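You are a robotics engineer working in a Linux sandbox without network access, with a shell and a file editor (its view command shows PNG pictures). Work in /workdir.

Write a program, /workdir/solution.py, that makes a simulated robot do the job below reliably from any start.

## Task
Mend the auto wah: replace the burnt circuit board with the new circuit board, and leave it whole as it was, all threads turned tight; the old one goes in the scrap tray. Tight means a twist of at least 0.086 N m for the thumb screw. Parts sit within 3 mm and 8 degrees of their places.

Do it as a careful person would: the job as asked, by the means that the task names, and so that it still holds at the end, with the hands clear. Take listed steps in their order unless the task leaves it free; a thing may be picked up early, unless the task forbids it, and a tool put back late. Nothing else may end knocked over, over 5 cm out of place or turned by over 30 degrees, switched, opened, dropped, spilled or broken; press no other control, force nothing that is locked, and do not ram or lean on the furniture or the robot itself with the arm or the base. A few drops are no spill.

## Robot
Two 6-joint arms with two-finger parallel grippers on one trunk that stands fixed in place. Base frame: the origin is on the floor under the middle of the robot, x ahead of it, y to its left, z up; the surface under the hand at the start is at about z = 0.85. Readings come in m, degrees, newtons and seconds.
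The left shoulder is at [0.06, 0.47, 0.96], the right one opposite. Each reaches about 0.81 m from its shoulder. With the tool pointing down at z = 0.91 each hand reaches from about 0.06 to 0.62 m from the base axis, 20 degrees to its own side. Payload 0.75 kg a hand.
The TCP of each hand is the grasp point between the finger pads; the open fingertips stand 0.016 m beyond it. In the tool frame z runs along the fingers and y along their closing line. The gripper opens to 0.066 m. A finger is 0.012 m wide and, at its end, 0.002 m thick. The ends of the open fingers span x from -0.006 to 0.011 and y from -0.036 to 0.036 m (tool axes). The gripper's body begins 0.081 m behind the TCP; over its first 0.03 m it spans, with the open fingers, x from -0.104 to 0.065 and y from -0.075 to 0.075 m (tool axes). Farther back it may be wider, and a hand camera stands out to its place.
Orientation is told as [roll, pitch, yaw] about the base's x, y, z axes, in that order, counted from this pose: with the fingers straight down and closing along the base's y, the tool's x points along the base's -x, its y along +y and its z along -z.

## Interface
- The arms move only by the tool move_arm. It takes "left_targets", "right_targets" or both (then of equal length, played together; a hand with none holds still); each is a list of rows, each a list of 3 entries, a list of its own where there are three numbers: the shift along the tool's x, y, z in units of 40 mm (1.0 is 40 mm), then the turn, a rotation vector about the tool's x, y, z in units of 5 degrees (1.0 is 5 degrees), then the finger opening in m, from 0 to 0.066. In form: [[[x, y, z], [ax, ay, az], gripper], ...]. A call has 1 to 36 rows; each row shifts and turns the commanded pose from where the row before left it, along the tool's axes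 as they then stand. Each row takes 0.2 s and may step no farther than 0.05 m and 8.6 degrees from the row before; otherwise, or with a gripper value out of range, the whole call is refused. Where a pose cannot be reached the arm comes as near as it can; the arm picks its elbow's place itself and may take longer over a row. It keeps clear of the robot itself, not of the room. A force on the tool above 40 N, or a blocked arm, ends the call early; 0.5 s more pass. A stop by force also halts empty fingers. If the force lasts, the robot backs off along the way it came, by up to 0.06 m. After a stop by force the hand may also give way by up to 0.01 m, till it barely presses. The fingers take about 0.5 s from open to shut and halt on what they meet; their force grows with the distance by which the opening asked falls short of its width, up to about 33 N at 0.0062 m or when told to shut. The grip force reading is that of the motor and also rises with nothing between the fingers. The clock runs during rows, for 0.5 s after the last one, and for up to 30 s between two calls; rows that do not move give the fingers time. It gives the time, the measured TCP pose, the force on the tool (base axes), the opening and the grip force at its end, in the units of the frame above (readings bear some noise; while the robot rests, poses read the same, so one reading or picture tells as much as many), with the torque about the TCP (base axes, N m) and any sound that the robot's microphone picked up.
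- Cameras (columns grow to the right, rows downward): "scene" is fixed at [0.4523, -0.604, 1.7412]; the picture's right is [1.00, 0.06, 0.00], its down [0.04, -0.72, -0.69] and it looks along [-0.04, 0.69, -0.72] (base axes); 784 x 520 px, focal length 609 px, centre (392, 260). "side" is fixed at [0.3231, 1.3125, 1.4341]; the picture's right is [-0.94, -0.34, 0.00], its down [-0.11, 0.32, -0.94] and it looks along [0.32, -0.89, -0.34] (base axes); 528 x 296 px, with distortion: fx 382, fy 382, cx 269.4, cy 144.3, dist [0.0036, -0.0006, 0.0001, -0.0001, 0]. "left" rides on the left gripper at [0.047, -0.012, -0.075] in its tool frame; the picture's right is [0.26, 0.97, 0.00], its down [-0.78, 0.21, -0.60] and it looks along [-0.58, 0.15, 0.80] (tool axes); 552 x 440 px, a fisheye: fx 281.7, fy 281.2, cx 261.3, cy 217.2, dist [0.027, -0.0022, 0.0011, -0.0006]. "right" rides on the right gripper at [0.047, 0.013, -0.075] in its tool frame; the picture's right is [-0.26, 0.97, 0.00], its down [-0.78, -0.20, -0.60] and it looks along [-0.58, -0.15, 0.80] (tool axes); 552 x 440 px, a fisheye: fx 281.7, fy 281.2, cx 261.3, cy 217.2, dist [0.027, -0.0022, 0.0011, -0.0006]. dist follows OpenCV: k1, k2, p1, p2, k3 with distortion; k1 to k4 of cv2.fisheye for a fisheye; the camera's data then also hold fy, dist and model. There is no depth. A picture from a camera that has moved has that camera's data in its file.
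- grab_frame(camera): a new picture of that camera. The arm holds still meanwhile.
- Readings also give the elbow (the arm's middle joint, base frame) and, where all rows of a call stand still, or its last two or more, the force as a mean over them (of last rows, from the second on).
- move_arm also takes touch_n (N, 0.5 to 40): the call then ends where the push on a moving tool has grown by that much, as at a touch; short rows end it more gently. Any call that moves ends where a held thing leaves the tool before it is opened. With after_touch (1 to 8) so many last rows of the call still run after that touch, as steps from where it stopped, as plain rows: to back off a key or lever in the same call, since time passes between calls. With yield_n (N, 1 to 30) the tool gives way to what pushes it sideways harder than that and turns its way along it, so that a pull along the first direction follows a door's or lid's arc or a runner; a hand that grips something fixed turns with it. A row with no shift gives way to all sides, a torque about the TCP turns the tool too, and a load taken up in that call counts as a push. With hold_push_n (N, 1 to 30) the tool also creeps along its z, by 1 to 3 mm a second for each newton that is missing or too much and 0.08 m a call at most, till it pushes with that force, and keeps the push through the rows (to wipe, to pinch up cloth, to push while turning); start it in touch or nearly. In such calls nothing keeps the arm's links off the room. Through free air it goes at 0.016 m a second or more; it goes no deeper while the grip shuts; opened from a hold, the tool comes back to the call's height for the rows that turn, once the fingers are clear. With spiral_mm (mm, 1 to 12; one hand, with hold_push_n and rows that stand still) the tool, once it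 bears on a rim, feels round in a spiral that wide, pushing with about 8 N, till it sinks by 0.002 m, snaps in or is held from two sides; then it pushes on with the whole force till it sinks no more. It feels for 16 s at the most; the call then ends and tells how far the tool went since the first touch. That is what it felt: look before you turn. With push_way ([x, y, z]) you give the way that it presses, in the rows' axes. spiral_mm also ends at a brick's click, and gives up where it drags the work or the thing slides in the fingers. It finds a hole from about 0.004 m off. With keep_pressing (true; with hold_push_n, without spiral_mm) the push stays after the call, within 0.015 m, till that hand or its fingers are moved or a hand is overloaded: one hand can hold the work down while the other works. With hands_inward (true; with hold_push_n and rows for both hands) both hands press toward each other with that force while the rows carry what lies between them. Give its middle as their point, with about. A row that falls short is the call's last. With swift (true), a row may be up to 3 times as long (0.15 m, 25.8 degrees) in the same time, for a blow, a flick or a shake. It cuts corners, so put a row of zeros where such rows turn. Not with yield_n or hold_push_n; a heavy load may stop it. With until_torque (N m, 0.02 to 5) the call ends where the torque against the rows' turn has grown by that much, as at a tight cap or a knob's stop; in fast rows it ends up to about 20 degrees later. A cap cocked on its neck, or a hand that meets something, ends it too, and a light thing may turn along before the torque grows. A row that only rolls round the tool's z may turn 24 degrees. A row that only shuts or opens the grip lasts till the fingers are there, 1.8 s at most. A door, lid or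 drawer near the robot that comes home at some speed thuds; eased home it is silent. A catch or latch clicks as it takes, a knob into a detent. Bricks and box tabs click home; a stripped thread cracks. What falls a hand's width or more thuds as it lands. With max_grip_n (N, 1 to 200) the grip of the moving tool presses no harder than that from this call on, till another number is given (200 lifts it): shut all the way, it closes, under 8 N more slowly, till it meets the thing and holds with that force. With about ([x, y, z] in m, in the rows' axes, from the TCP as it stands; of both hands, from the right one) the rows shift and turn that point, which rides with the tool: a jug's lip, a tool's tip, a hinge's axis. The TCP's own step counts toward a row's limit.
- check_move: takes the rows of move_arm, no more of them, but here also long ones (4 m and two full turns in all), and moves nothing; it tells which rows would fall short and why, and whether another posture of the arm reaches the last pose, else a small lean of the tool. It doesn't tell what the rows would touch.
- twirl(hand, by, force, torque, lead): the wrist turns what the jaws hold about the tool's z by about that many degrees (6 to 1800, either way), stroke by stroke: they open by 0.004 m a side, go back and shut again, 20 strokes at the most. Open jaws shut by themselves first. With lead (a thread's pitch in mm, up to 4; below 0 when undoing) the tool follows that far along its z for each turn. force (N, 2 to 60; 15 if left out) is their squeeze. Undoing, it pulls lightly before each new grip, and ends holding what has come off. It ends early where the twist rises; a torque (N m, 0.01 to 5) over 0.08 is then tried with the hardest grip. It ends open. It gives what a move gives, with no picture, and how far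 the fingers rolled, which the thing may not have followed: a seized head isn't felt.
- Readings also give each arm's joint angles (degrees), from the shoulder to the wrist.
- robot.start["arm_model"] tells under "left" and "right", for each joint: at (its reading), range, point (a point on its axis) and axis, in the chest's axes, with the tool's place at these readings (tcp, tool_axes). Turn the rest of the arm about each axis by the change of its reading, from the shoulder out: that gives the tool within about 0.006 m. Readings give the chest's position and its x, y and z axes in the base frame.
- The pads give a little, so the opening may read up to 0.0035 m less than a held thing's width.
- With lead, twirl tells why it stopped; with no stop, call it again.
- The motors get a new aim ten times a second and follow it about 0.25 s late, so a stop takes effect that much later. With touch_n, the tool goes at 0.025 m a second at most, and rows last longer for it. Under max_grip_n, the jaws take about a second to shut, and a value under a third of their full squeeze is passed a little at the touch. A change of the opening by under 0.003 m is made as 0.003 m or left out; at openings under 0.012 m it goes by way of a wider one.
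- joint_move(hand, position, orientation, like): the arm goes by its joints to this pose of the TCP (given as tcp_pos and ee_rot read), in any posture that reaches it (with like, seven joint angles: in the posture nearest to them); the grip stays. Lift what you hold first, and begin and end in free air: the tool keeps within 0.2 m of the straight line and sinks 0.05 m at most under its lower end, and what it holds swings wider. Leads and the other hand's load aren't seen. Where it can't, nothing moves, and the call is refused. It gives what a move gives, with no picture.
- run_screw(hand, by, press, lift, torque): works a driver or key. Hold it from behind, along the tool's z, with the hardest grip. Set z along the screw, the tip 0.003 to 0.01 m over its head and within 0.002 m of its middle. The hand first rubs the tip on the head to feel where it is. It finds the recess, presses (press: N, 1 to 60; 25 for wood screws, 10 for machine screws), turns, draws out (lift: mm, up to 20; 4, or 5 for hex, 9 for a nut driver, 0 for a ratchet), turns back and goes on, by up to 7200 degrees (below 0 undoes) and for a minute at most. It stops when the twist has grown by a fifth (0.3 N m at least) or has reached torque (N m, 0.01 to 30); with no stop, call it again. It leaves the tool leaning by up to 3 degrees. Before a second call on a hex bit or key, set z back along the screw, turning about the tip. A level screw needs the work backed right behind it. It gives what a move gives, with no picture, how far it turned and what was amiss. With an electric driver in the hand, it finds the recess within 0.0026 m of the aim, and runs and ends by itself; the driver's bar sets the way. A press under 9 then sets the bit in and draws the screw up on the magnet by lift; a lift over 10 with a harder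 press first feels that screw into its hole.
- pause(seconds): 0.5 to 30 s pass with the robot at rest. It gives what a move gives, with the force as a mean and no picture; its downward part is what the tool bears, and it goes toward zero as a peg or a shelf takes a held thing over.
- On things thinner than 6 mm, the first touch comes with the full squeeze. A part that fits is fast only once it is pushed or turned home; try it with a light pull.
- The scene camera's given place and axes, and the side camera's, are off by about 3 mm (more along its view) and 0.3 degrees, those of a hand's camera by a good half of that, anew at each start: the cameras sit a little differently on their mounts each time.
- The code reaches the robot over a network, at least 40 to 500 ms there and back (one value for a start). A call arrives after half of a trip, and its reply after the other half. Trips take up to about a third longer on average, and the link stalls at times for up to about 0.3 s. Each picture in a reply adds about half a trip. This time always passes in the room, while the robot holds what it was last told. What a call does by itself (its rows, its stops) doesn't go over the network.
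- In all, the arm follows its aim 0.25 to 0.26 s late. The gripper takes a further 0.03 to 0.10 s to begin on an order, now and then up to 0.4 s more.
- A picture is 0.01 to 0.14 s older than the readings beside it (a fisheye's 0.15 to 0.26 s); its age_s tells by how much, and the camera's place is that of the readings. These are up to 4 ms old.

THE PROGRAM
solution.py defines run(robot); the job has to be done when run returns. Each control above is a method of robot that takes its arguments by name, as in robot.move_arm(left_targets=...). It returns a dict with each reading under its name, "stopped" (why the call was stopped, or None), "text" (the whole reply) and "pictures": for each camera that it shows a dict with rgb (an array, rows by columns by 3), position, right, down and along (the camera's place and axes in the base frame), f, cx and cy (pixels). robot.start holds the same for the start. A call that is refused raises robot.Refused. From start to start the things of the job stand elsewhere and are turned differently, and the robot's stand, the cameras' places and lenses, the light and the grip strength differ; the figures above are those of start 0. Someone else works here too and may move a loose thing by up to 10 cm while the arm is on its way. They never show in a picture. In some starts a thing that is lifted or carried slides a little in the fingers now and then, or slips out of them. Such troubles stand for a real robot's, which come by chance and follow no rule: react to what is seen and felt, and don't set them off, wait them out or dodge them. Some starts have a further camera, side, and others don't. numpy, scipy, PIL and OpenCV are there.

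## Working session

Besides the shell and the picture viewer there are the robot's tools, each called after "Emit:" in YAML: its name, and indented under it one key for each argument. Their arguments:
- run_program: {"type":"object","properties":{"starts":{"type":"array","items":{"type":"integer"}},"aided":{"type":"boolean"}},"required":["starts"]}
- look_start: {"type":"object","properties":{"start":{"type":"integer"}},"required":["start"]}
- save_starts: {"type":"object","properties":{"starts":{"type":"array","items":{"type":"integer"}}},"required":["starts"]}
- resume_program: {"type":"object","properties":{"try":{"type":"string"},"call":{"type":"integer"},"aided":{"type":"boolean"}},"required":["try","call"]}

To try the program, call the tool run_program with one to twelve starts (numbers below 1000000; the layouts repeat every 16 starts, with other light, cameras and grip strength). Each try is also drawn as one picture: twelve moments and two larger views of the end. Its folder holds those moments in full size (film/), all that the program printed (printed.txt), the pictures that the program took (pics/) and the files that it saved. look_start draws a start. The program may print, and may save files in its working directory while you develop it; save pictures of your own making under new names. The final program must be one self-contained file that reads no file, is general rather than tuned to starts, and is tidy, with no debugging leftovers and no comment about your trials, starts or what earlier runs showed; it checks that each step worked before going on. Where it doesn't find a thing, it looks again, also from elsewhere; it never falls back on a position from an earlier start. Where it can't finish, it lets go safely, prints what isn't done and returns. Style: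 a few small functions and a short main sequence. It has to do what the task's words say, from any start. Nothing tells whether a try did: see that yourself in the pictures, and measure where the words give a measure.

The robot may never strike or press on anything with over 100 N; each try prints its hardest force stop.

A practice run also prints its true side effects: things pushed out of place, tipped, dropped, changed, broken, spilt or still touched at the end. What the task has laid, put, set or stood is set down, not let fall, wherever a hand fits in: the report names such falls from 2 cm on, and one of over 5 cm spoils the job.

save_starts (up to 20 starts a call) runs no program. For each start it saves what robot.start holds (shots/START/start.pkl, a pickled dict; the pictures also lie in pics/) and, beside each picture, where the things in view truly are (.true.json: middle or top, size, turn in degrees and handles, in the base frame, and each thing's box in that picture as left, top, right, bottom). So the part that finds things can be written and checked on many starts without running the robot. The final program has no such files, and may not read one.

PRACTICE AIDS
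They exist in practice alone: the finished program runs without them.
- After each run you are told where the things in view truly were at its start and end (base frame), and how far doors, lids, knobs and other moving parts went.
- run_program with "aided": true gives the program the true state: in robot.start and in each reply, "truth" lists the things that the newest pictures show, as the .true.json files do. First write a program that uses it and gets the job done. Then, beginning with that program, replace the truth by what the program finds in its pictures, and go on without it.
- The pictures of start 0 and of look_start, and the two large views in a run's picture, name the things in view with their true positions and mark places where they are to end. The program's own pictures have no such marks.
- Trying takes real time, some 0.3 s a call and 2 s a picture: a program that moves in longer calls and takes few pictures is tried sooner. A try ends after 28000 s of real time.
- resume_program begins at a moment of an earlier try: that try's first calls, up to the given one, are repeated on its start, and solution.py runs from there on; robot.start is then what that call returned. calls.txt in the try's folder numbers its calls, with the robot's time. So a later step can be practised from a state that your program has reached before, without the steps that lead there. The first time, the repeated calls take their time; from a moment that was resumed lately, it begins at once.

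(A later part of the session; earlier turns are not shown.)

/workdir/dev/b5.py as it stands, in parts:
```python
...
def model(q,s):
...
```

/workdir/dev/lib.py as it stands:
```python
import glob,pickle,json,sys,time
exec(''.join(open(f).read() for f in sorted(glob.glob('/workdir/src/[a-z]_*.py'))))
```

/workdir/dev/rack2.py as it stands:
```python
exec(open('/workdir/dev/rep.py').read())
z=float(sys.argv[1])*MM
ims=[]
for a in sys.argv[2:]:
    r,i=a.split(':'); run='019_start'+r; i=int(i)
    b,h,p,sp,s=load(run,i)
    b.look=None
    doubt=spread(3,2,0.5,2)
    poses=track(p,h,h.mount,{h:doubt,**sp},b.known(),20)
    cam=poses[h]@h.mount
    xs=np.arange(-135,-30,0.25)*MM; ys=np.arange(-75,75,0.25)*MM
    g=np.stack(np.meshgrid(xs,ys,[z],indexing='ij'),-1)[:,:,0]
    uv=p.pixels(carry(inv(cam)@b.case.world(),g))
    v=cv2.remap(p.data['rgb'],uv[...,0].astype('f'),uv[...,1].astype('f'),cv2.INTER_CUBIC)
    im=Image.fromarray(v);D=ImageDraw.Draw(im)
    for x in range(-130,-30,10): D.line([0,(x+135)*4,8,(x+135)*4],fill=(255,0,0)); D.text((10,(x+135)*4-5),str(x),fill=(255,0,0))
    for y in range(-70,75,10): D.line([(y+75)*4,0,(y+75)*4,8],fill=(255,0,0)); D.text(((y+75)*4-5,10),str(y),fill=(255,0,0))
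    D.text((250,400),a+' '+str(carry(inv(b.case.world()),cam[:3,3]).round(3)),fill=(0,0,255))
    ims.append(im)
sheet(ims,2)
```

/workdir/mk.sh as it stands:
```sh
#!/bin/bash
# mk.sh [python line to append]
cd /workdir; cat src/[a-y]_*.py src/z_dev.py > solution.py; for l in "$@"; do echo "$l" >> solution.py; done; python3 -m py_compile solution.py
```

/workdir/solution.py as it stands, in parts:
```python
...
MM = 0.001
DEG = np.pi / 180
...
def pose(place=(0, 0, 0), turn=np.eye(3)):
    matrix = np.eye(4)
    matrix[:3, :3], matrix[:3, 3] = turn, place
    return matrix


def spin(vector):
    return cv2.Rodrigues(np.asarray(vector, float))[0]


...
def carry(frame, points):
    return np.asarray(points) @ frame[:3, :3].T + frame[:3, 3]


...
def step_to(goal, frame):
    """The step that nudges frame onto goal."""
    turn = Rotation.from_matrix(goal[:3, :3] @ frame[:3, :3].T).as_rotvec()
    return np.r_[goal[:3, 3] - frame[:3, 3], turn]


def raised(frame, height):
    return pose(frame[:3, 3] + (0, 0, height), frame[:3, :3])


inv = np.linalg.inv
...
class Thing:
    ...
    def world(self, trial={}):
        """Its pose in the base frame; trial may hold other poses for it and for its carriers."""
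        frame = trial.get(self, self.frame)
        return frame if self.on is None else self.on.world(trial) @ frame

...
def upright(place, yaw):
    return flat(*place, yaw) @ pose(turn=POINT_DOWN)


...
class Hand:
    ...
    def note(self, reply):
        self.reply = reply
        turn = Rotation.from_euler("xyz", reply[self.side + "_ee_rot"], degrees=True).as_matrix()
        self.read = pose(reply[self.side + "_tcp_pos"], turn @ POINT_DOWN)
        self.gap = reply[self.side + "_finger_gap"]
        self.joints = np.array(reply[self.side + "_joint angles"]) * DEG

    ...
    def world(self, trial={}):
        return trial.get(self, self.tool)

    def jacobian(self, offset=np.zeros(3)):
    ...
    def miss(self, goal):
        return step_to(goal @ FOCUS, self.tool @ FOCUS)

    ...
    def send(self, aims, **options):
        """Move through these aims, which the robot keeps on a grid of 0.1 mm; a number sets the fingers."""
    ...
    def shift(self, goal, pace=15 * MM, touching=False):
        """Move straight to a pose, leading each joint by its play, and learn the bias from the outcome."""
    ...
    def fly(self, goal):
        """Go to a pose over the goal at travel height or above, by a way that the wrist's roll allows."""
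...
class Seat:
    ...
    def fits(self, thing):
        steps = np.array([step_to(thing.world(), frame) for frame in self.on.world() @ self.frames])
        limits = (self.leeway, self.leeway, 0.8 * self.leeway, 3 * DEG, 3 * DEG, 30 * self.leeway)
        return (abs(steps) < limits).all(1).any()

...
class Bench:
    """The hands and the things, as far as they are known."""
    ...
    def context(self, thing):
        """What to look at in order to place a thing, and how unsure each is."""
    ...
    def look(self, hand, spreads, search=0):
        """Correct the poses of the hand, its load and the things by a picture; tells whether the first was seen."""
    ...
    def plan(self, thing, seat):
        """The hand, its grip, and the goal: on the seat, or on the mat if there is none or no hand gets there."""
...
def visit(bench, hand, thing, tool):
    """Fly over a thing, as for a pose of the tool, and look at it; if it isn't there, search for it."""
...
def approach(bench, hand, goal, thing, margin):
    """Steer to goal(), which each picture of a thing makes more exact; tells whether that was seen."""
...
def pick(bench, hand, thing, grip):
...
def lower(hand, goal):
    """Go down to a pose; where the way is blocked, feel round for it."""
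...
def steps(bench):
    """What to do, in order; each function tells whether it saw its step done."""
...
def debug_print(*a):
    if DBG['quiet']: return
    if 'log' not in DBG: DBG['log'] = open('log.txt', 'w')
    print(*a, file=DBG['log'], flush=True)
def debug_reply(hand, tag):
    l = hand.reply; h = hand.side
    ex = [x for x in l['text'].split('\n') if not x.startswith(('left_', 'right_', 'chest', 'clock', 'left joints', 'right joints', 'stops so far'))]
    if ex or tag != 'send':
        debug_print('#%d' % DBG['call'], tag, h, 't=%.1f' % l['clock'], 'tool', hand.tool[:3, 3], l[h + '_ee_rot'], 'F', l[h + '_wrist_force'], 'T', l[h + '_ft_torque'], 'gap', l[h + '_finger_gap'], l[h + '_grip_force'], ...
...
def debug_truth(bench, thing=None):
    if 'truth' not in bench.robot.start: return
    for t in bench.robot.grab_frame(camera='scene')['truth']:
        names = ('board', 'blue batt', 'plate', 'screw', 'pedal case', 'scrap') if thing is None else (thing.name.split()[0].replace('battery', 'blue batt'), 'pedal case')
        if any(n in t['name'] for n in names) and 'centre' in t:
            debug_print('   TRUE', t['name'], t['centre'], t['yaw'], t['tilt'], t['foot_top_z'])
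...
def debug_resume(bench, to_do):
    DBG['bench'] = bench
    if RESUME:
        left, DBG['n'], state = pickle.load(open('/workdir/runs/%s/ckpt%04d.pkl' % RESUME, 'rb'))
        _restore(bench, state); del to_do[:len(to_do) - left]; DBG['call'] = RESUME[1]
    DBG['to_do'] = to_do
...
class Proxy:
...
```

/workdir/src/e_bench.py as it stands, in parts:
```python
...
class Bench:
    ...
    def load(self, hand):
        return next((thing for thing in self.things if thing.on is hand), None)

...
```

```bash
cd /workdir && sed -n 211,290p runs/019_start9/log.txt | cut -c1-260
```

```text
   PLAN battery left yaw 0 lean 0 to new board [ 0.     -0.016   0.0016] 0 cost 0.00
   miss [-0.   0.3  0.8 -0.1 -0.2  0.1] bias [-0.7 -2.1  1.5 -0.2 -0.3  0.4] 
   miss [ 0.5 -0.7  0.1  0.1  0.1 -0. ] bias [-0.5 -2.3  1.5 -0.1 -0.3  0.4] 
   LOOK 58 #303 left [ 2.3  2.9  2.3 -5.7  3.2  4. ] board 0.83 [0.2, 0.1, -24.0] [0.0, 0.0, 0.0] | case 0.90 [368.1, 176.5, 908.0] [0.0, 0.0, -0.2]
   miss [-1.   0.5 -1.3  0.4  0.  -0. ] bias [-0.9 -2.2  1.1  0.  -0.3  0.4] 
   LOOK 59 #306 left [ 2.6  2.9  2.  -5.6  3.1  4.6] board 0.78 [0.2, 0.1, -24.0] [0.0, 0.0, 0.0] | case 0.87 [368.1, 176.5, 908.0] [0.0, 0.0, -0.2]
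   miss [-0.2 -0.6  1.1 -0.3  0.1 -0.2] bias [-1.  -2.4  1.4 -0.1 -0.3  0.3] 
   miss [-0.1  0.3  0.7 -0.1 -0.  -0.1] bias [-1.  -2.3  1.6 -0.1 -0.3  0.3] 
   LOOK 60 #311 left [ 2.7  2.9  1.2 -5.6  3.1  4.6] battery 1.00 [470.2, 323.1, 850.0] [0.0, 0.0, 1.1]
   miss [-1.2  0.4 -2.3  0.2 -0.1 -0.4] bias [-1.5 -2.2  0.6 -0.  -0.3  0.1] 
   miss [ 0.6 -0.5 -0.8  0.2 -0.1 -0.2] bias [-1.3 -2.3  0.4 -0.  -0.3  0.1] 
   LOOK 61 #315 left [ 2.6  5.1  0.4 -5.6  3.1  5.3] battery 0.65 [470.2, 323.1, 850.0] [0.0, 0.0, 1.1]
   miss [-0.3  0.7  1.5  0.1  0.6  0.1] bias [-1.3 -2.1  0.9 -0.  -0.2  0.1] 
   LOOK 62 #318 left [ 2.3  5.4  1.  -5.6  3.1  5.6] battery 0.75 [470.2, 323.1, 850.0] [0.0, 0.0, 1.1]
   miss [ 1.  -0.6 -0.5 -0.1  0.3  0.2] bias [-0.9 -2.3  0.8 -0.  -0.1  0.1] 
   LOOK 63 #321 left [ 2.2  5.7  1.4 -5.6  3.   5.8] battery 0.61 [470.2, 323.1, 850.0] [0.0, 0.0, 1.1]
   miss [ 1.9 -0.5  0.9 -0.1 -0.1  0. ] bias [-0.  -2.5  1.  -0.  -0.2  0.1] 
   miss [ 0.6 -0.7  0.2 -0.3 -0.1  0.1] bias [ 0.1 -2.7  1.1 -0.1 -0.3  0.2] 
   miss [ 0.6  1.1 -0.2  0.1 -0.2 -0.2] bias [ 0.3 -2.3  1.  -0.  -0.3  0.1] 
   miss [-0.1 -0.3 -0.4 -0.2 -0.1 -0.1] bias [ 0.3 -2.4  0.9 -0.  -0.3  0.1] 
#326 gripped left t=596.4 tool [0.4726 0.3234 0.8715] [5.9, -2.8, -4.8] F [0.4, -1.2, 0.5] T [0.05, 0.06, 0.0] gap 0.0251 32.6 
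   miss [ 0.2  0.7  1.9 -0.1 -0.4 -0.1] bias [ 0.3 -2.1  1.7 -0.  -0.5  0.1] 
   miss [-1.2  0.5  0.4 -0.  -0.  -0.1] bias [-0.2 -2.   1.8 -0.  -0.5  0.1] 
   miss [-1.6  0.6  1.9  0.   0.   0. ] bias [-0.9 -1.8  2.6 -0.  -0.5  0.1] 
   SHOT 64 #332 left
   load battery 0.67 [-0.3, -0.5, -20.5] [-1.0, 4.5, -0.3] [0.52, 0.62, 0.67, 0.63, 0.46, 0.68, 0.39, 0.57]
   miss [-0.8 -1.9  0.3 -0.6  0.3 -0.2] bias [-0.9 -1.8  2.6 -0.  -0.5  0.1] touch
   lowered to [ 0.8  1.9 -0.3  0.6 -0.3  0.2]
   load battery 0.96 [-0.1, -0.4, -19.7] [-0.7, 3.3, -0.4] [0.96]
   LOOK 65 #335 left [ 1.6  4.1  0.4 -5.5  3.4  4.7] board 0.84 [0.3, 0.2, -24.0] [0.0, 0.0, 0.2] | case 0.93 [368.1, 176.5, 908.0] [0.0, 0.0, -0.2]
   miss [ 0.5 -2.9  0.7 -0.4  0.4  0.1] bias [-0.7 -3.4  2.8 -0.3 -0.3  0.1] 
   miss [-0.6 -0.9 -1.5 -0.2  0.2  0. ] bias [-0.9 -3.7  2.2 -0.3 -0.3  0.1] 
   load battery 1.00 [-0.1, -0.3, -19.8] [-0.7, 3.3, -0.2] [1.0]
   LOOK 66 #339 left [ 2.1  3.5  1.  -5.5  3.4  4.7] board 0.84 [0.3, 0.2, -24.0] [0.0, 0.0, 0.2] | case 0.85 [368.1, 176.5, 908.0] [0.0, 0.0, -0.2]
   miss [ 0.2  0.1 -0.7  0.2  0.4 -0.2] bias [-0.9 -3.7  2.2 -0.3 -0.3  0.1] touch
   lowered to [-0.2 -0.1  0.7 -0.2 -0.4  0.2]
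   load battery 1.00 [0.3, -0.4, -19.9] [-0.9, 2.7, -0.2] [1.0]
   LOOK 67 #342 left [ 2.1  3.8  0.9 -5.5  3.4  5. ] board 0.81 [0.2, 0.2, -24.0] [0.0, 0.0, 0.2] | case 0.86 [368.1, 176.5, 908.0] [0.0, 0.0, -0.2]
   miss [ 0.3 -0.5 -0.8  0.   0.8 -0.2] bias [-0.8 -3.9  2.  -0.2 -0.2 -0. ] 
   miss [ 0.5 -0.6 -0.3 -0.4  0.3  0.2] bias [-0.6 -4.1  1.9 -0.2 -0.2 -0. ] 
   miss [-1.6  1.8 -0.2  0.1  0.8  0.2] bias [-1.3 -3.4  1.8 -0.1 -0.1  0.1] 
   miss [-0.1  0.1 -0.4 -0.4  0.4  0.2] bias [-1.3 -3.3  1.7 -0.1 -0.1  0.1] 
   miss [-1.5  1.6 -8.5 -0.1  1.2  0.1] bias [-1.3 -3.3  1.7 -0.1 -0.1  0.1] touch
   pressed to [ 1.5 -1.6  4.5  0.1 -1.2 -0.1]
   load battery 0.88 [0.4, -0.5, -18.6] [-1.0, -1.2, -0.3] [0.88]
   LOOK 68 #350 left [ 2.1  3.8  0.8 -5.5  3.4  5. ] board 0.85 [0.3, -0.1, -24.0] [0.0, 0.0, 0.3] | case 0.80 [368.1, 176.5, 908.0] [0.0, 0.0, -0.2]
   rubbed to [ 1.3 -1.2  4.   0.2 -5.1 -0.3]
   TRUE blue battery [0.361, 0.154, 0.897] -90.0 8 [0.885, 0.909]
   TRUE wah pedal case [0.359, 0.171, 0.883] -90.0 0 [0.858, 0.908]
   load battery 0.96 [1.0, -0.5, -18.9] [-1.1, -2.4, -0.4] [0.96]
   LOOK 69 #354 left [ 2.1  3.9  0.8 -5.4  3.4  5. ] board 0.85 [0.3, -0.1, -24.0] [0.0, 0.0, 0.3] | case 0.80 [368.1, 176.5, 908.0] [0.0, 0.0, -0.2]
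   rubbed to [ 1.8 -1.1  3.6  0.1 -6.2 -0.4]
   TRUE blue battery [0.361, 0.154, 0.897] -90.0 8 [0.885, 0.909]
   TRUE wah pedal case [0.359, 0.171, 0.883] -90.0 0 [0.858, 0.908]
!!! TROUBLE the battery doesn't go home #355 t=652
   TRUE new circuit board [0.36, 0.171, 0.893] -90.0 0 [0.884, 0.902]
   TRUE blue battery [0.361, 0.154, 0.897] -90.0 8 [0.885, 0.909]
   TRUE back plate [0.365, 0.344, 0.857] -88.0 0 [0.85, 0.864]
   TRUE thumb screw [0.364, 0.394, 0.861] 25.0 0 [0.85, 0.872]
   TRUE thumb screw [0.367, 0.292, 0.861] 31.0 0 [0.85, 0.872]
   TRUE burnt circuit board [0.425, -0.024, 0.863] -79.0 0 [0.854, 0.872]
   TRUE wah pedal case [0.359, 0.171, 0.883] -90.0 0 [0.858, 0.908]
   TRUE scrap tray [0.422, -0.025, 0.864] -95.0 0 [0.85, 0.878]
   miss [-0.   0.6  2.1 -0.2 -0.2 -0.1] bias [-1.3 -3.1  2.6 -0.1 -0.1  0.1] 
   miss [-0.6  0.6  1.5 -0.1  0.   0.1] bias [-1.5 -2.9  3.2 -0.2 -0.1  0.1] 
   SHOT 70 #362 left
   load battery 0.92 [1.3, -0.4, -19.5] [-1.4, -2.8, -0.1] [0.92]
   miss [ 0.2  0.8 -6.8  0.6  0.6 -0.2] bias [-1.4 -2.7 -1.3  0.1  0.2  0. ] 
   miss [-0.9 -0.1  1.6  0.1  0.7  0.2] bias [-1.7 -2.8 -0.7  0.1  0.3  0.1] 
   miss [-0.5 -0.6 -1.4 -0.1  0.2  0.2] bias [-1.7 -2.8 -0.7  0.1  0.3  0.1] touch
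#365 down left t=671.0 tool [0.3082 0.022  0.867 ] [7.0, -0.6, -4.9] F [4.4, -7.2, 13.3] T [0.04, 0.29, -0.04] gap 0.0251 32.5 
   miss [ 1.1 -2.6  7.  -0.9 -0.5  0.3] bias [-1.4 -4.   3.8 -0.5  0.1  0.2] 
   miss [ 0.3 -0.6 -0.7  0.   0.   0.3] bias [-1.3 -4.2  3.5 -0.5  0.1  0.3] 
   LOOK 71 #370 left [ 1.9  4.1  3.5 -5.4  3.3  5.1] battery 1.00 [309.1, 21.3, 850.0] [0.0, 0.0, 0.4]
   TRUE blue battery [0.3, 0.016, 0.858] -91.0 0 [0.85, 0.867]
   TRUE wah pedal case [0.359, 0.171, 0.883] -90.0 0 [0.858, 0.908]
   PLAN battery left yaw 0 lean 0 to new board [ 0.     -0.016   0.0016] 0 cost 0.00
   miss [ 0.1  0.3  2.7 -0.4 -0.2  0. ] bias [-1.3 -4.1  4.8 -0.6  0.1  0.3] 
   miss [-0.9  2.8 -0.9  0.2  0.1 -0.1] bias [-1.6 -2.5  4.5 -0.6  0.1  0.2] 
   LOOK 72 #376 left [ 2.4  3.2  2.3 -5.7  3.3  4. ] board 0.81 [-0.0, 0.4, -24.0] [0.0, 0.0, -0.4] | case 0.92 [368.1, 176.5, 908.0] [0.0, 0.0, -0.2]
```

```bash
cd /workdir && cat > dev/exp_bat.py <<'EOF'

def run(robot):
    robot = Proxy(robot)
    bench = Bench(robot)
    to_do = steps(bench)
    debug_resume(bench, to_do)
    thing, seat = bench.battery, to_do[0][3]
    hand, grip, seat, frame = bench.plan(thing, seat)
    visit(bench, hand, thing, thing.world() @ grip)
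    pick(bench, hand, thing, grip)
    def goal(height=0, off=(0, 0)):
        return pose((off[0] * MM, off[1] * MM, 0)) @ raised(seat.on.world() @ frame, height) @ inv(thing.frame)
    hand.fly(goal()); bench.look(hand, {})
    lower(hand, goal(26 * MM)); approach(bench, hand, lambda: goal(26 * MM), seat.on, 2 * MM)
    for push, off in [(5, (0, 0)), (5, (1.5, 0)), (5, (-1.5, 0)), (5, (0, 2)), (5, (1.5, -2)), (2, (2.5, 0)), (2, (-2, 2)), (2, (0, 0))]:
        hand.shift(goal(10 * MM), 3 * MM, touching=True)
        approach(bench, hand, lambda: goal(10 * MM, off), seat.on, 0.6 * MM)
        debug_print('### TRIAL', push, off, 'start', (-hand.miss(goal()) / U).round(1))
        t0 = hand.reply['clock']
        hand.note(robot.move_arm(**{hand.side + '_targets': [[[0, 0, 0], [0, 0, 0], 0]] * 4}, hold_push_n=push, spiral_mm=4))
        debug_reply(hand, 'spiral %.1f s' % (hand.reply['clock'] - t0))
        bench.look(hand, bench.context(seat.on))
        debug_print('   after', (-hand.miss(goal()) / U).round(1), seat.fits(thing))
        debug_truth(bench, thing)
        before = hand.read
        hand.aim = pose(hand.read[:3, 3].round(4), hand.read[:3, :3])
        hand.send([hand.aim] * 2)
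        debug_print('   still', (step_to(hand.read, before) / U).round(1))
        hand.shift(raised(hand.tool, 16 * MM), 3 * MM)
EOF
./mk.sh "RESUME=('019_start9',298)" && cat dev/exp_bat.py >> solution.py && python3 -m py_compile solution.py
```

```text
(no output)
```

Emit:
resume_program:
  try: "019_start9"
  call: 298
  aided: true

```text
start 9: the program ran to its end; ended at 852 s after 141 calls; force stops 0; side effects: wah battery is still touched; wah board does not stay where it was left; picture: runs/020_start9/film.png
truly, at the start (base frame, m): new circuit board middle [0.284, -0.008, 0.859], turned -92.0 degrees; back plate middle [0.36, 0.17, 0.912], turned -90.0 degrees; thumb screw middle [0.36, 0.221, 0.91], turned -90.0 degrees; thumb screw middle [0.36, 0.119, 0.91], turned -90.0 degrees; wah scrap top [0.422, -0.024, 0.854], turned -95.0 degrees; wah pedal case middle [0.36, 0.17, 0.883], turned -90.0 degrees; scrap tray middle [0.422, -0.024, 0.864], turned -95.0 degrees; test button middle [0.614, 0.262, 0.887], slid to -0.0 (shut 0.0, open 0.004); nine-volt battery middle [0.585, 0.035, 0.874], turned -117.0 degrees; nine-volt battery middle [0.6, 0.13, 0.874], turned -98.0 degrees; battery tester middle [0.63, 0.24, 0.865], turned -90.0 degrees; tip tinner tin lid middle [0.59, 0.43, 0.865], turned -90.0 degrees; tip tinner tin middle [0.59, 0.43, 0.857], turned -90.0 degrees; guitar pick middle [0.546, 0.477, 0.851], turned 21.0 degrees; nine-volt battery middle [0.645, 0.095, 0.874], turned -56.0 degrees; spare pickup middle [0.619, -0.068, 0.859], turned -70.0 degrees
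truly, at the end (base frame, m): new circuit board middle [0.361, 0.169, 0.899], turned -90.0 degrees; blue battery middle [0.36, 0.154, 0.906], turned -90.0 degrees; back plate middle [0.365, 0.344, 0.857], turned -88.0 degrees; thumb screw middle [0.364, 0.394, 0.861], turned 25.0 degrees; thumb screw middle [0.367, 0.292, 0.861], turned 31.0 degrees; burnt circuit board middle [0.425, -0.024, 0.863], turned -79.0 degrees; wah scrap top [0.422, -0.025, 0.854], turned -95.0 degrees; wah pedal case middle [0.359, 0.169, 0.883], turned -90.0 degrees; scrap tray middle [0.422, -0.025, 0.864], turned -95.0 degrees; nine-volt battery middle [0.6, 0.13, 0.874], turned -98.0 degrees; nine-volt battery middle [0.585, 0.035, 0.874], turned -117.0 degrees; test button middle [0.614, 0.262, 0.887], slid to -0.0 (shut 0.0, open 0.004); battery tester middle [0.63, 0.24, 0.865], turned -90.0 degrees; nine-volt battery middle [0.645, 0.095, 0.874], turned -56.0 degrees; spare pickup middle [0.619, -0.068, 0.859], turned -70.0 degrees; tip tinner tin lid middle [0.59, 0.43, 0.865], turned -90.0 degrees
truly, parts that move: test button slides from 0 (shut) to 4 (open) mm: -0 at the start, -0 to -0 on the way, -0 at the end; tuner switch turns from -12 (shut) to 12 (open) degrees: -12 at the start, -12 to -12 on the way, -12 at the end
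```

```bash
cd /workdir; grep -A400 "TRIAL" runs/020_start9/log.txt | grep -v "miss \[\|pedal case" | cut -c1-520
```

```text
### TRIAL 5 (0, 0) start [ 0.5  0.2 11.7 -0.5  0.1  0.2]
#336 spiral 15.4 s left t=628.1 tool [0.3695 0.1616 0.908 ] [7.1, 1.5, -2.9] F [4.0, -3.8, 4.0] T [0.2, 0.11, 0.0] gap 0.0251 33.1 the left tool went since the first touch: [-0.0016, -0.0002, -0.0077] | stopped in row 4 (left hand): it sank and bears again, or is held from two sides; the commanded pose is now the measured one
   load battery 0.88 [2.3, -0.2, -18.9] [-0.4, -9.8, 0.2] [0.72, 0.88]
   LOOK 65 #338 left [ 1.7  2.4  2.3 -5.4  3.1  5. ] board 0.83 [0.4, 0.2, -24.0] [0.0, 0.0, 0.1] | case 0.84 [368.1, 176.5, 908.0] [0.0, 0.0, -0.2]
   after [ 0.8  0.9  3.4  1.3 -5.2  1.8] False
   TRUE blue battery [0.361, 0.156, 0.898] -88.0 8 [0.886, 0.91]
   still [ 0.1 -0.2  0.  -0.  -0.1 -0. ]
   load battery 0.96 [2.6, -0.1, -19.0] [-0.3, -10.6, 0.4] [0.96]
   LOOK 66 #345 left [ 2.5  1.3  3.2 -5.5  3.1  4.8] board 0.84 [0.0, 0.5, -24.0] [0.0, 0.0, -0.3] | case 0.73 [368.1, 176.5, 908.0] [0.0, 0.0, -0.2]
   load battery 0.96 [2.8, -0.0, -19.2] [-0.1, -10.9, 0.2] [0.96]
   LOOK 67 #350 left [ 2.3  1.3  3.6 -5.5  3.   4.8] board 0.84 [0.1, 0.5, -24.0] [0.0, 0.0, -0.3] | case 0.72 [368.1, 176.5, 908.0] [0.0, 0.0, -0.2]
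### TRIAL 5 (1.5, 0) start [ 0.9  0.   9.2  0.3 -0.4  0.1]
#351 spiral 10.0 s left t=655.4 tool [0.3664 0.162  0.9053] [4.8, 8.6, -4.7] F [1.6, -2.3, 0.2] T [0.17, 0.18, -0.03] gap 0.0251 32.6 the left tool went since the first touch: [-0.0031, 0.0017, -0.0042] | stopped in row 4 (left hand): it sank and bears again, or is held from two sides; the commanded pose is now the measured one
   load battery 0.96 [2.9, 0.1, -18.8] [0.1, -12.4, 0.1] [0.96]
   LOOK 68 #353 left [ 4.   1.   3.8 -5.4  2.9  5.1] board 0.76 [-0.0, 0.3, -24.0] [0.0, 0.0, -0.3] | case 0.74 [368.1, 176.5, 908.0] [0.0, 0.0, -0.2]
   after [-0.7  0.7  0.8 -0.7 -1.1  0.2] True
   TRUE blue battery [0.358, 0.156, 0.896] -90.0 4 [0.885, 0.906]
   still [0. 0. 0. 0. 0. 0.]
   load battery 0.96 [3.1, 0.1, -18.7] [0.3, -13.3, -0.1] [0.96]
   LOOK 69 #359 left [ 3.8  0.9  3.7 -5.4  2.9  4.9] board 0.86 [0.2, -0.0, -24.0] [0.0, 0.0, 0.1] | case 0.73 [368.1, 176.5, 908.0] [0.0, 0.0, -0.2]
### TRIAL 5 (-1.5, 0) start [-1.1 -0.2 10.2  0.3 -0.6  0. ]
#364 spiral 18.5 s left t=689.6 tool [0.368  0.1595 0.9037] [4.8, 8.9, -4.0] F [10.5, -7.1, 7.4] T [-0.04, 0.16, 0.01] gap 0.0251 33.5 the left tool went since the first touch: [0.0003, -0.0017, -0.001]
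   load battery 0.96 [3.1, 0.3, -19.2] [0.5, -12.0, -0.1] [0.96]
   LOOK 70 #366 left [ 4.2  1.6  3.9 -5.3  2.8  5. ] board 0.75 [-0.1, 0.0, -24.0] [0.0, 0.0, -0.2] | case 0.77 [368.1, 176.5, 908.0] [0.0, 0.0, -0.2]
   after [-0.3 -0.1 -1.2 -0.2 -0.4  0.4] True
   TRUE blue battery [0.358, 0.154, 0.894] -90.0 1 [0.885, 0.903]
   still [-0.1  0.1  0.  -0.   0.  -0.1]
   load battery 1.00 [2.9, 0.2, -18.7] [0.8, -11.8, -0.1] [1.0]
   LOOK 71 #372 left [ 5.1  1.6  3.2 -5.4  2.8  4.9] board 0.49 [-0.1, 0.0, -24.0] [0.0, 0.0, -0.2] | case 0.60 [368.1, 176.5, 908.0] [0.0, 0.0, -0.2]
   load battery 0.96 [2.8, 0.2, -18.6] [0.9, -11.8, -0.1] [0.96]
   LOOK 72 #374 left [ 5.2  1.1  1.6 -4.6  4.5  4.9] board 0.53 [-0.1, 0.0, -24.0] [0.0, 0.0, -0.2] | case 0.74 [368.1, 176.5, 908.0] [0.0, 0.0, -0.2]
### TRIAL 5 (0, 2) start [ 0.4  1.5 10.9 -0.2 -0.2  0.1]
#379 spiral 8.8 s left t=715.6 tool [0.3681 0.1619 0.9026] [3.3, 7.7, -4.8] F [3.5, -3.6, 1.3] T [0.21, 0.15, 0.0] gap 0.0251 32.8 the left tool went since the first touch: [0.0004, -0.0004, -0.0046] | stopped in row 4 (left hand): it sank and bears again, or is held from two sides; the commanded pose is now the measured one
   load battery 1.00 [3.1, 0.3, -18.7] [0.9, -11.9, -0.2] [1.0]
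   LOOK 73 #381 left [ 4.6  0.5  2.8 -4.5  4.5  5.1] board 0.65 [-0.9, 0.0, -24.0] [0.0, 0.0, -0.1] | case 0.63 [368.1, 176.5, 908.0] [0.0, 0.0, -0.2]
   after [-0.5  0.7 -0.8 -0.5  0.1 -0.1] True
   TRUE blue battery [0.358, 0.156, 0.895] -90.0 3 [0.885, 0.905]
   still [0. 0. 0. 0. 0. 0.]
   load battery 1.00 [3.1, 0.3, -18.7] [0.9, -12.1, -0.1] [1.0]
   LOOK 74 #388 left [ 4.4  0.8  3.7 -5.   3.9  5. ] board 0.82 [-0.3, -0.1, -24.0] [0.0, 0.0, 0.1] | case 0.57 [368.1, 176.5, 908.0] [0.0, 0.0, -0.2]
### TRIAL 5 (1.5, -2) start [ 1.9 -2.4 10.5 -0.2  0.   0. ]
#391 spiral 18.1 s left t=748.9 tool [0.368  0.159  0.9093] [3.9, 7.1, 0.4] F [17.3, -11.5, 4.8] T [-0.03, 0.31, 0.02] gap 0.0251 32.6 the left tool went since the first touch: [-0.0031, 0.0012, -0.0006]
   load battery 0.92 [3.2, 0.4, -19.3] [0.7, -10.4, -0.1] [0.92]
   LOOK 75 #393 left [ 4.3  1.9  4.5 -5.4  3.2  5. ] board 0.77 [-0.5, -0.2, -24.0] [0.0, 0.0, -0.0] | case 0.76 [368.1, 176.5, 908.0] [0.0, 0.0, -0.2]
   after [-7.1 -2.3  5.  -0.4  0.6  4.3] False
   TRUE blue battery [0.351, 0.151, 0.9] -86.0 2 [0.891, 0.91]
   still [-0.4  0.2  0.1 -0.  -0.  -0.1]
   load battery 0.96 [3.0, 0.4, -19.1] [0.7, -10.1, -0.3] [0.96]
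   LOOK 76 #401 left [ 3.9  2.   3.8 -5.4  3.1  4.9] board 0.88 [-0.5, -0.1, -24.0] [0.0, 0.0, 0.0] | case 0.76 [368.1, 176.5, 908.0] [0.0, 0.0, -0.2]
   load battery 1.00 [2.9, 0.3, -18.8] [0.8, -9.9, -0.2] [1.0]
   LOOK 77 #409 left [ 4.   2.1  3.4 -5.4  3.   4.9] board 0.86 [-0.4, -0.1, -24.0] [0.0, 0.0, 0.1] | case 0.74 [368.1, 176.5, 908.0] [0.0, 0.0, -0.2]
### TRIAL 2 (2.5, 0) start [ 3.  -0.3 10.2  0.2 -0.1  0.3]
#410 spiral 14.0 s left t=785.0 tool [0.3683 0.1617 0.9035] [5.0, 6.9, -3.8] F [4.1, -5.5, 2.7] T [0.26, 0.21, -0.03] gap 0.0251 33.4 the left tool went since the first touch: [-0.0036, 0.0023, -0.0063] | stopped in row 4 (left hand): it sank and bears again, or is held from two sides; the commanded pose is now the measured one
   load battery 0.92 [2.8, 0.4, -19.0] [0.7, -9.8, -0.2] [0.92]
   LOOK 78 #412 left [ 3.6  1.6  3.7 -5.4  2.9  4.9] board 0.70 [-0.3, 0.0, -24.0] [0.0, 0.0, 0.1] | case 0.76 [368.1, 176.5, 908.0] [0.0, 0.0, -0.2]
   after [-0.3  0.8 -1.  -0.  -0.2  0.3] True
   TRUE blue battery [0.359, 0.155, 0.894] -89.0 1 [0.885, 0.903]
   still [ 0.   0.   0.  -0.  -0.1 -0. ]
   load battery 1.00 [2.7, 0.3, -18.7] [0.6, -9.9, -0.2] [1.0]
   LOOK 79 #420 left [ 3.8  1.5  4.  -5.4  2.9  4.7] board 0.87 [0.5, 0.1, -24.0] [0.0, 0.0, 0.1] | case 0.78 [368.1, 176.5, 908.0] [0.0, 0.0, -0.2]
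### TRIAL 2 (-2, 2) start [-2.2  1.8 11.1 -0.8  0.2  0. ]
#422 spiral 8.8 s left t=809.0 tool [0.3686 0.1596 0.904 ] [3.9, 7.5, -3.9] F [4.2, -5.0, 2.3] T [0.16, -0.06, -0.08] gap 0.0251 32.4 the left tool went since the first touch: [0.0014, -0.0026, -0.0063] | stopped in row 4 (left hand): it sank and bears again, or is held from two sides; the commanded pose is now the measured one
   load battery 0.92 [2.7, 0.5, -18.8] [0.7, -9.5, 0.1] [0.92]
   LOOK 80 #424 left [ 4.1  1.6  4.  -5.4  2.8  4.9] board 0.73 [0.1, -0.6, -24.0] [0.0, 0.0, 0.5] | case 0.72 [368.1, 176.5, 908.0] [0.0, 0.0, -0.2]
   after [-0.1 -0.3 -0.5 -0.9  0.6  0.2] True
   TRUE blue battery [0.36, 0.153, 0.894] -89.0 2 [0.885, 0.904]
   still [ 0.   0.   0.  -0.  -0.1  0. ]
   load battery 0.96 [2.6, 0.3, -18.6] [0.8, -9.6, -0.1] [0.96]
   LOOK 81 #430 left [ 3.7  1.4  3.4 -5.4  2.9  4.8] board 0.84 [-0.4, -0.3, -24.0] [0.0, 0.0, 0.1] | case 0.75 [368.1, 176.5, 908.0] [0.0, 0.0, -0.2]
### TRIAL 2 (0, 0) start [-0.1 -0.4 11.7 -0.7 -0.  -0.1]
#434 spiral 21.1 s left t=845.2 tool [0.3669 0.1591 0.9034] [3.3, 5.9, -4.5] F [4.9, -2.6, 3.0] T [0.21, 0.15, -0.03] gap 0.0251 32.8 the left tool went since the first touch: [-0.0004, -0.002, -0.0004]
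   load battery 0.96 [2.6, 0.4, -18.6] [1.1, -9.0, -0.1] [0.96]
   LOOK 82 #436 left [ 4.4  2.4  4.  -5.2  2.8  5.2] board 0.77 [-0.3, -0.3, -24.0] [0.0, 0.0, 0.1] | case 0.73 [368.1, 176.5, 908.0] [0.0, 0.0, -0.2]
   after [-0.4 -0.3 -0.5 -0.9 -0.5  0.2] True
   TRUE blue battery [0.358, 0.153, 0.894] -90.0 2 [0.885, 0.904]
   still [0. 0. 0. 0. 0. 0.]
```

```bash
cd /workdir && python3 dev/rack2.py -41.5 9:1 9:14 5:1 13:14 10:1 3:14 2>&1 | tail -3; ls runs/020_start9/pics | wc -l; ls runs/020_start9/pics | head; ls -la --time-style=full-iso runs/020_start9 | head -20
```

```text
68
344_scene.json
344_scene.png
349_left.json
349_left.png
353_left.json
353_left.png
357_left.json
357_left.png
359_left.json
359_left.png
total 13456
drwxr-xr-x  4 agent agent    4096 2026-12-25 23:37:19.752934486 +0000 .
drwxr-xr-x 33 agent agent    4096 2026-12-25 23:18:31.668886905 +0000 ..
-rw-r--r--  1 agent agent    9009 1970-01-01 00:00:00.000000000 +0000 calls.txt
drwxr-xr-x  2 agent agent    4096 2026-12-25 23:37:19.736934485 +0000 film
-rw-r--r--  1 agent agent 1428105 1970-01-01 00:00:00.000000000 +0000 film.png
-rw-r--r--  1 agent agent   14688 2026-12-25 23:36:32.009062592 +0000 log.txt
-rw-r--r--  1 agent agent  115712 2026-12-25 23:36:32.009062592 +0000 moves.pkl
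drwxr-xr-x  2 agent agent    4096 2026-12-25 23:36:24.140220874 +0000 pics
-rw-r--r--  1 agent agent       0 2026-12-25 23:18:32.203513795 +0000 printed.txt
-rw-r--r--  1 agent agent  349133 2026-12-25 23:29:33.204073989 +0000 shot058.pkl
-rw-r--r--  1 agent agent  335833 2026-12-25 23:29:37.592788738 +0000 shot059.pkl
-rw-r--r--  1 agent agent  332756 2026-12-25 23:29:41.660000627 +0000 shot060.pkl
-rw-r--r--  1 agent agent  331725 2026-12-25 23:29:43.844612900 +0000 shot061.pkl
-rw-r--r--  1 agent agent  368146 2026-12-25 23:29:56.933888752 +0000 shot062.pkl
-rw-r--r--  1 agent agent  365979 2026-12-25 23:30:04.699460487 +0000 shot063.pkl
-rw-r--r--  1 agent agent  366905 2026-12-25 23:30:09.911219824 +0000 shot064.pkl
-rw-r--r--  1 agent agent  361709 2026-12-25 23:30:44.618068609 +0000 shot065.pkl
-rw-r--r--  1 agent agent  356511 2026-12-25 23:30:57.612144183 +0000 shot066.pkl
-rw-r--r--  1 agent agent  360102 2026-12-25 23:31:03.309697268 +0000 shot067.pkl
```

View /workdir/dev/c.png

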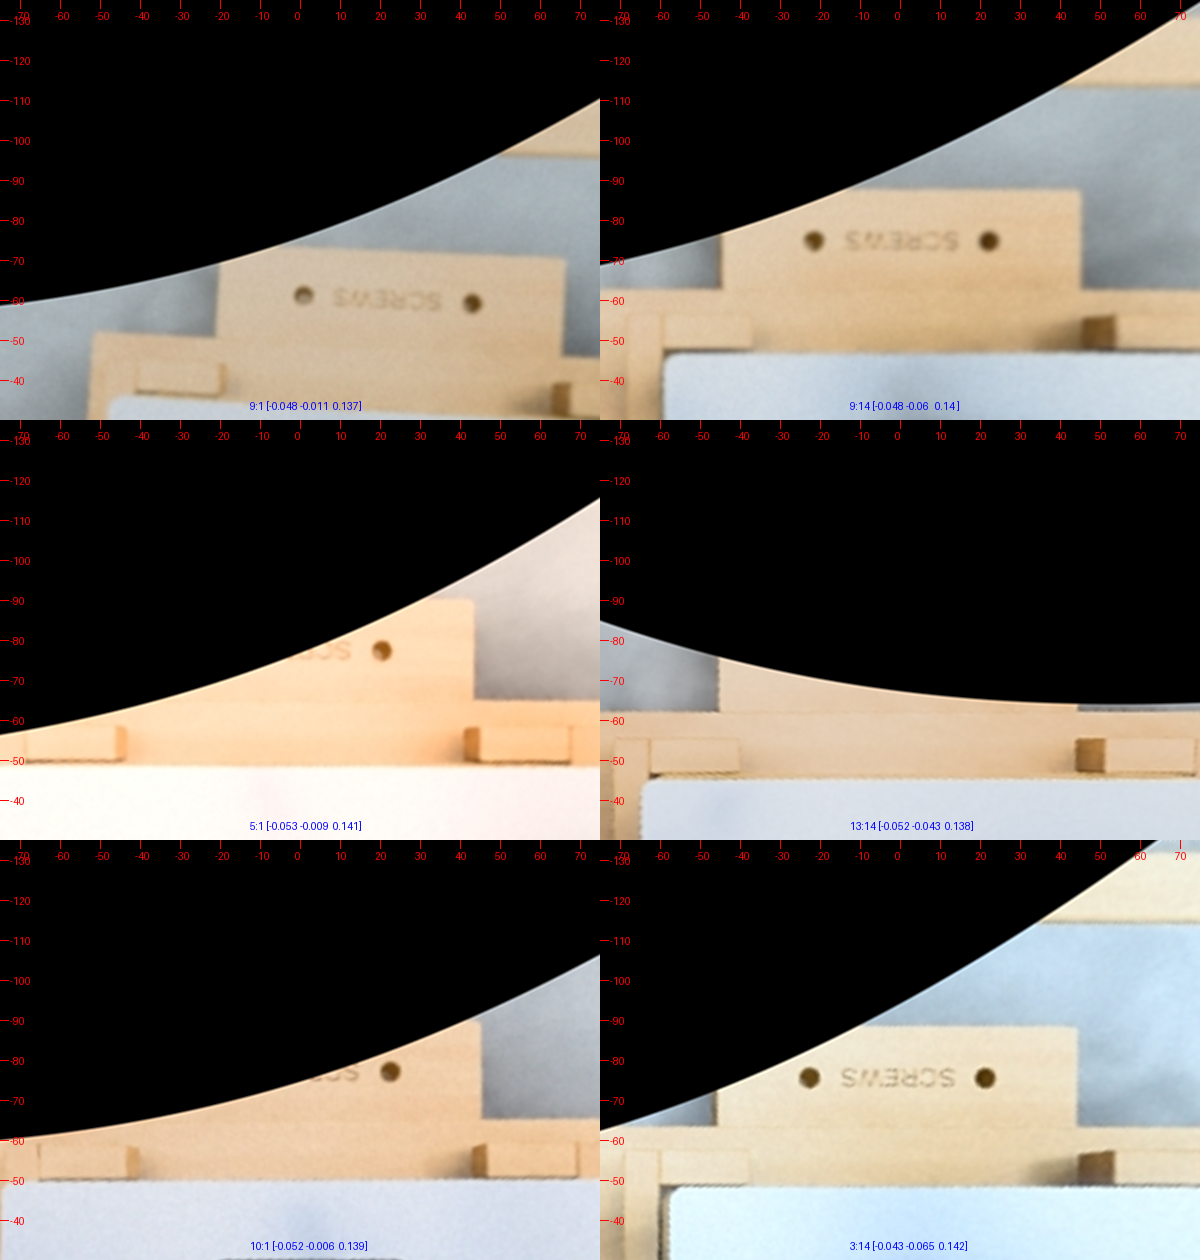

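```bash
cd /workdir && cat dev/lagdata.py; cat dev/lag.py | head -40
```

```text
__name__='x'
exec(open('/workdir/dev/lag.py').read())
def fk(model,q):
    frame,axes,points=np.eye(4),[],[]
    for axis,point,at,angle in zip(model['axis'],model['point'],model['at'],q):
        if any(axis):
            axes.append(frame[:3,:3]@axis); points.append(carry(frame,point))
            frame=frame@pose(point,spin(np.multiply(axis,angle-at*DEG)))@pose(np.negative(point))
    tool=frame@pose(model['tcp'],np.array(model['tool_axes']).T)
    return tool,np.array(axes),np.array(points)
def ik(model,q,step):
    real=[any(a) for a in model['axis']]
    goal=nudged(fk(model,q)[0],step); q=q.copy()
    for _ in range(8):
        t,ax,pt=fk(model,q); J=np.c_[np.cross(ax,t[:3,3]-pt),ax].T
        q[real]+=np.linalg.solve(J.T@J+1e-8*np.eye(6),J.T@step_to(goal,t)).clip(-.2,.2)
    return q
rows=[]
for run in sorted(os.path.basename(d) for a in sys.argv[1:] for d in glob.glob(f'/workdir/runs/{a}_*')):
    st=pickle.load(open(f'/workdir/runs/{run}/start.pkl','rb'))
    for m in moves(run):
        model=st['arm_model'][m['side']]; real=[any(a) for a in model['axis']]; q=m['joints']
        lag=(ik(model,q,step_to(m['aim'],m['read']))-q)[real]/DEG
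        did=(q-ik(model,q,step_to(m['before'],m['read'])))[real]/DEG
        t,ax,pt=fk(model,q)
        rows.append(dict(run=run,side=m['side'],call=m['call'],q=q[real]/DEG,lag=lag,did=did,touch=m['touching'],tool=t,ax=ax,pt=pt,miss=m['miss']/U,want=m['turns']/DEG,F=np.array(m['F']),T=np.array(m.get('T',(0,0,0)))))
pickle.dump(rows,open('/workdir/dev/lagdata.pkl','wb')); print(len(rows))
print(model); print(rows[-1]['tool'],m['read'])
exec(open('/workdir/dev/lib.py').read())
def moves(run):
    out=[]
    with open(f'/workdir/runs/{run}/moves.pkl','rb') as f:
        while True:
            try: out.append(pickle.load(f))
            except EOFError: return out
if __name__=='__main__':
  run=sys.argv[1]; a,b=(int(x) for x in sys.argv[2].split('-'))
  for m in moves(run):
    if a<=m['call']<=b:
        lag=np.linalg.solve(m['slope2'],step_to(m['aim'],m['read']))/DEG
        did=np.linalg.solve(m['slope'],step_to(m['read'],m['before']))/DEG
        print(m['call'],m['side'][0],'want',(m['turns']/DEG).round(2),'did',did.round(2),'lag',lag.round(2),'miss',(m['miss']/U)[:3].round(1),'F',m['F'],'T' if m['touching'] else '')
```

```bash
cd /workdir && cat > dev/lag2.py <<'EOF'
import pickle,numpy as np
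np.set_printoptions(precision=2,suppress=True,linewidth=200)
R=pickle.load(open('/workdir/dev/lagdata.pkl','rb'))
print(len(R),set(r['run'] for r in R))
for j in range(6):
    out=[]
    for a,b in zip(R,R[1:]):
        if a['run']!=b['run'] or a['side']!=b['side'] or b['call']-a['call'] not in (1,3): continue
        if abs(b['q'][j]-a['q'][j]-b['did'][j])>0.12: continue
        if a['touch'] and a['miss'][2]<-3 or b['touch'] and b['miss'][2]<-3: continue
        if a['did'][j]*b['did'][j]>0 and abs(a['did'][j])>0.3 and abs(b['did'][j])>0.15:
            out.append((b['did'][j],b['lag'][j]-a['lag'][j]))
    o=np.array(out)
    for lo,hi in ((-9,-2),(-2,-.7),(-.7,0),(0,.7),(.7,2),(2,9)):
        s=o[(o[:,0]>lo)&(o[:,0]<=hi)] if len(o) else []
        if len(s)>2: print('joint',j,'did',lo,hi,'n',len(s),'dlag med %.2f  mad-sd %.2f sd %.2f'%(np.median(s[:,1]),1.48*np.median(abs(s[:,1]-np.median(s[:,1]))),s[:,1].std()))
r=R[-1]; print(r['ax'],r['pt'],r['tool'])
EOF
python3 dev/lag2.py
```

```text
1880 {'019_start0', '019_start15', '019_start5', '019_start13', '019_start9', '019_start11', '019_start6', '019_start10', '019_start3', '019_start2'}
joint 1 did -9 -2 n 40 dlag med 0.02  mad-sd 0.21 sd 0.24
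joint 1 did -2 -0.7 n 110 dlag med 0.11  mad-sd 0.21 sd 0.26
joint 1 did -0.7 0 n 66 dlag med 0.11  mad-sd 0.16 sd 0.31
joint 1 did 0 0.7 n 62 dlag med -0.12  mad-sd 0.22 sd 0.43
joint 1 did 0.7 2 n 84 dlag med -0.06  mad-sd 0.30 sd 0.35
joint 1 did 2 9 n 4 dlag med -0.25  mad-sd 0.66 sd 0.60
joint 2 did -9 -2 n 158 dlag med -0.09  mad-sd 0.40 sd 0.52
joint 2 did -2 -0.7 n 92 dlag med -0.16  mad-sd 0.36 sd 0.41
joint 2 did -0.7 0 n 26 dlag med 0.27  mad-sd 0.62 sd 0.49
joint 2 did 0 0.7 n 15 dlag med -0.31  mad-sd 0.59 sd 0.49
joint 2 did 0.7 2 n 67 dlag med 0.14  mad-sd 0.30 sd 0.40
joint 2 did 2 9 n 35 dlag med -0.18  mad-sd 0.34 sd 0.38
joint 3 did -2 -0.7 n 8 dlag med -0.02  mad-sd 0.20 sd 0.29
joint 3 did -0.7 0 n 38 dlag med 0.07  mad-sd 0.14 sd 0.16
joint 3 did 0 0.7 n 46 dlag med 0.01  mad-sd 0.19 sd 0.20
joint 3 did 0.7 2 n 4 dlag med -0.07  mad-sd 0.13 sd 0.18
joint 4 did -9 -2 n 107 dlag med 0.06  mad-sd 0.27 sd 0.32
joint 4 did -2 -0.7 n 31 dlag med 0.07  mad-sd 0.45 sd 0.46
joint 4 did -0.7 0 n 42 dlag med 0.06  mad-sd 0.28 sd 0.28
joint 4 did 0 0.7 n 15 dlag med -0.30  mad-sd 0.21 sd 0.27
joint 4 did 0.7 2 n 82 dlag med 0.21  mad-sd 0.32 sd 0.42
joint 4 did 2 9 n 169 dlag med 0.18  mad-sd 0.34 sd 0.43
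joint 5 did -2 -0.7 n 41 dlag med 0.02  mad-sd 0.25 sd 0.26
joint 5 did -0.7 0 n 60 dlag med -0.02  mad-sd 0.29 sd 0.29
joint 5 did 0 0.7 n 62 dlag med 0.00  mad-sd 0.29 sd 0.27
joint 5 did 0.7 2 n 20 dlag med -0.17  mad-sd 0.25 sd 0.24
joint 5 did 2 9 n 9 dlag med 0.11  mad-sd 0.17 sd 0.18
[[ 0.    0.   -1.  ]
 [ 0.78  0.63  0.  ]
 [ 0.78  0.63 -0.  ]
 [-0.62  0.77  0.16]
 [ 0.78  0.62  0.08]
 [-0.04 -0.08  1.  ]] [[ 0.06  0.47 -0.05]
 [ 0.06  0.47  0.  ]
 [ 0.17  0.34  0.25]
 [ 0.29  0.18  0.22]
 [ 0.35  0.11  0.21]
 [ 0.36  0.12  0.1 ]] [[ 0.38  0.92  0.04  0.36]
 [ 0.92 -0.39  0.08  0.12]
 [ 0.09  0.01 -1.    0.01]
 [ 0.    0.    0.    1.  ]]
```

```bash
cd /workdir && cat > dev/exp_arm.py <<'EOF'

def axes_of(hand):
    frame, out = np.eye(4), []
    for axis, point, at, angle in zip(hand.model["axis"], hand.model["point"], hand.model["at"], hand.joints):
        if any(axis):
            out.append((frame[:3, :3] @ axis, carry(frame, point) + hand.robot.start["chest position"]))
            frame = frame @ pose(point, spin(np.multiply(axis, angle - at * DEG))) @ pose(np.negative(point))
    return out

def run(robot):
    robot = Proxy(robot)
    bench = Bench(robot)
    hand = bench.hands[0]
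    hand.fly(upright((0.38, 0.15, 0.99), 0))
    hand.shift(upright((0.38, 0.15, 0.97), 0))
    rec = []
    def turn(j, by, rows=1):
        axis, point = axes_of(hand)[j]
        before, slope = hand.read, hand.jacobian()
        hand.exact = getattr(hand, 'exact', hand.aim)
        aims = [pose(point, spin(axis * by * DEG * (k + 1) / rows)) @ pose(-point) @ hand.exact for k in range(rows)]
        hand.exact = aims[-1]
        hand.send(aims)
        did = np.linalg.solve(slope, step_to(hand.read, before)) / DEG
        rec.append((j, by, rows, did, hand.read, hand.aim, hand.joints, hand.reply['left_wrist_force']))
        debug_print(j, '%.2f' % by, rows, did.round(2), (step_to(hand.read, before)[:3] / MM).round(1), hand.reply['left_wrist_force'])
    for j, step, n in ((4, 0.1, 10), (3, 0.1, 10), (0, 0.08, 10), (1, 0.2, 14)):
        for sign in (1, -1):
            for _ in range(n): turn(j, sign * step)
    for j in (4, 3):
        for rows in (1, 5):
            for by in (1, 0.5, -1, -0.5, 0.7, -0.7):
                turn(j, by, rows)
    for rows in (1, 6):
        for by in (2.2, 0.5, -2.2, -0.5):
            turn(1, by, rows)
    pickle.dump(rec, open('rec.pkl', 'wb'))
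EOF
./mk.sh && cat dev/exp_arm.py >> solution.py && python3 -m py_compile solution.py
```

```text
(no output)
```

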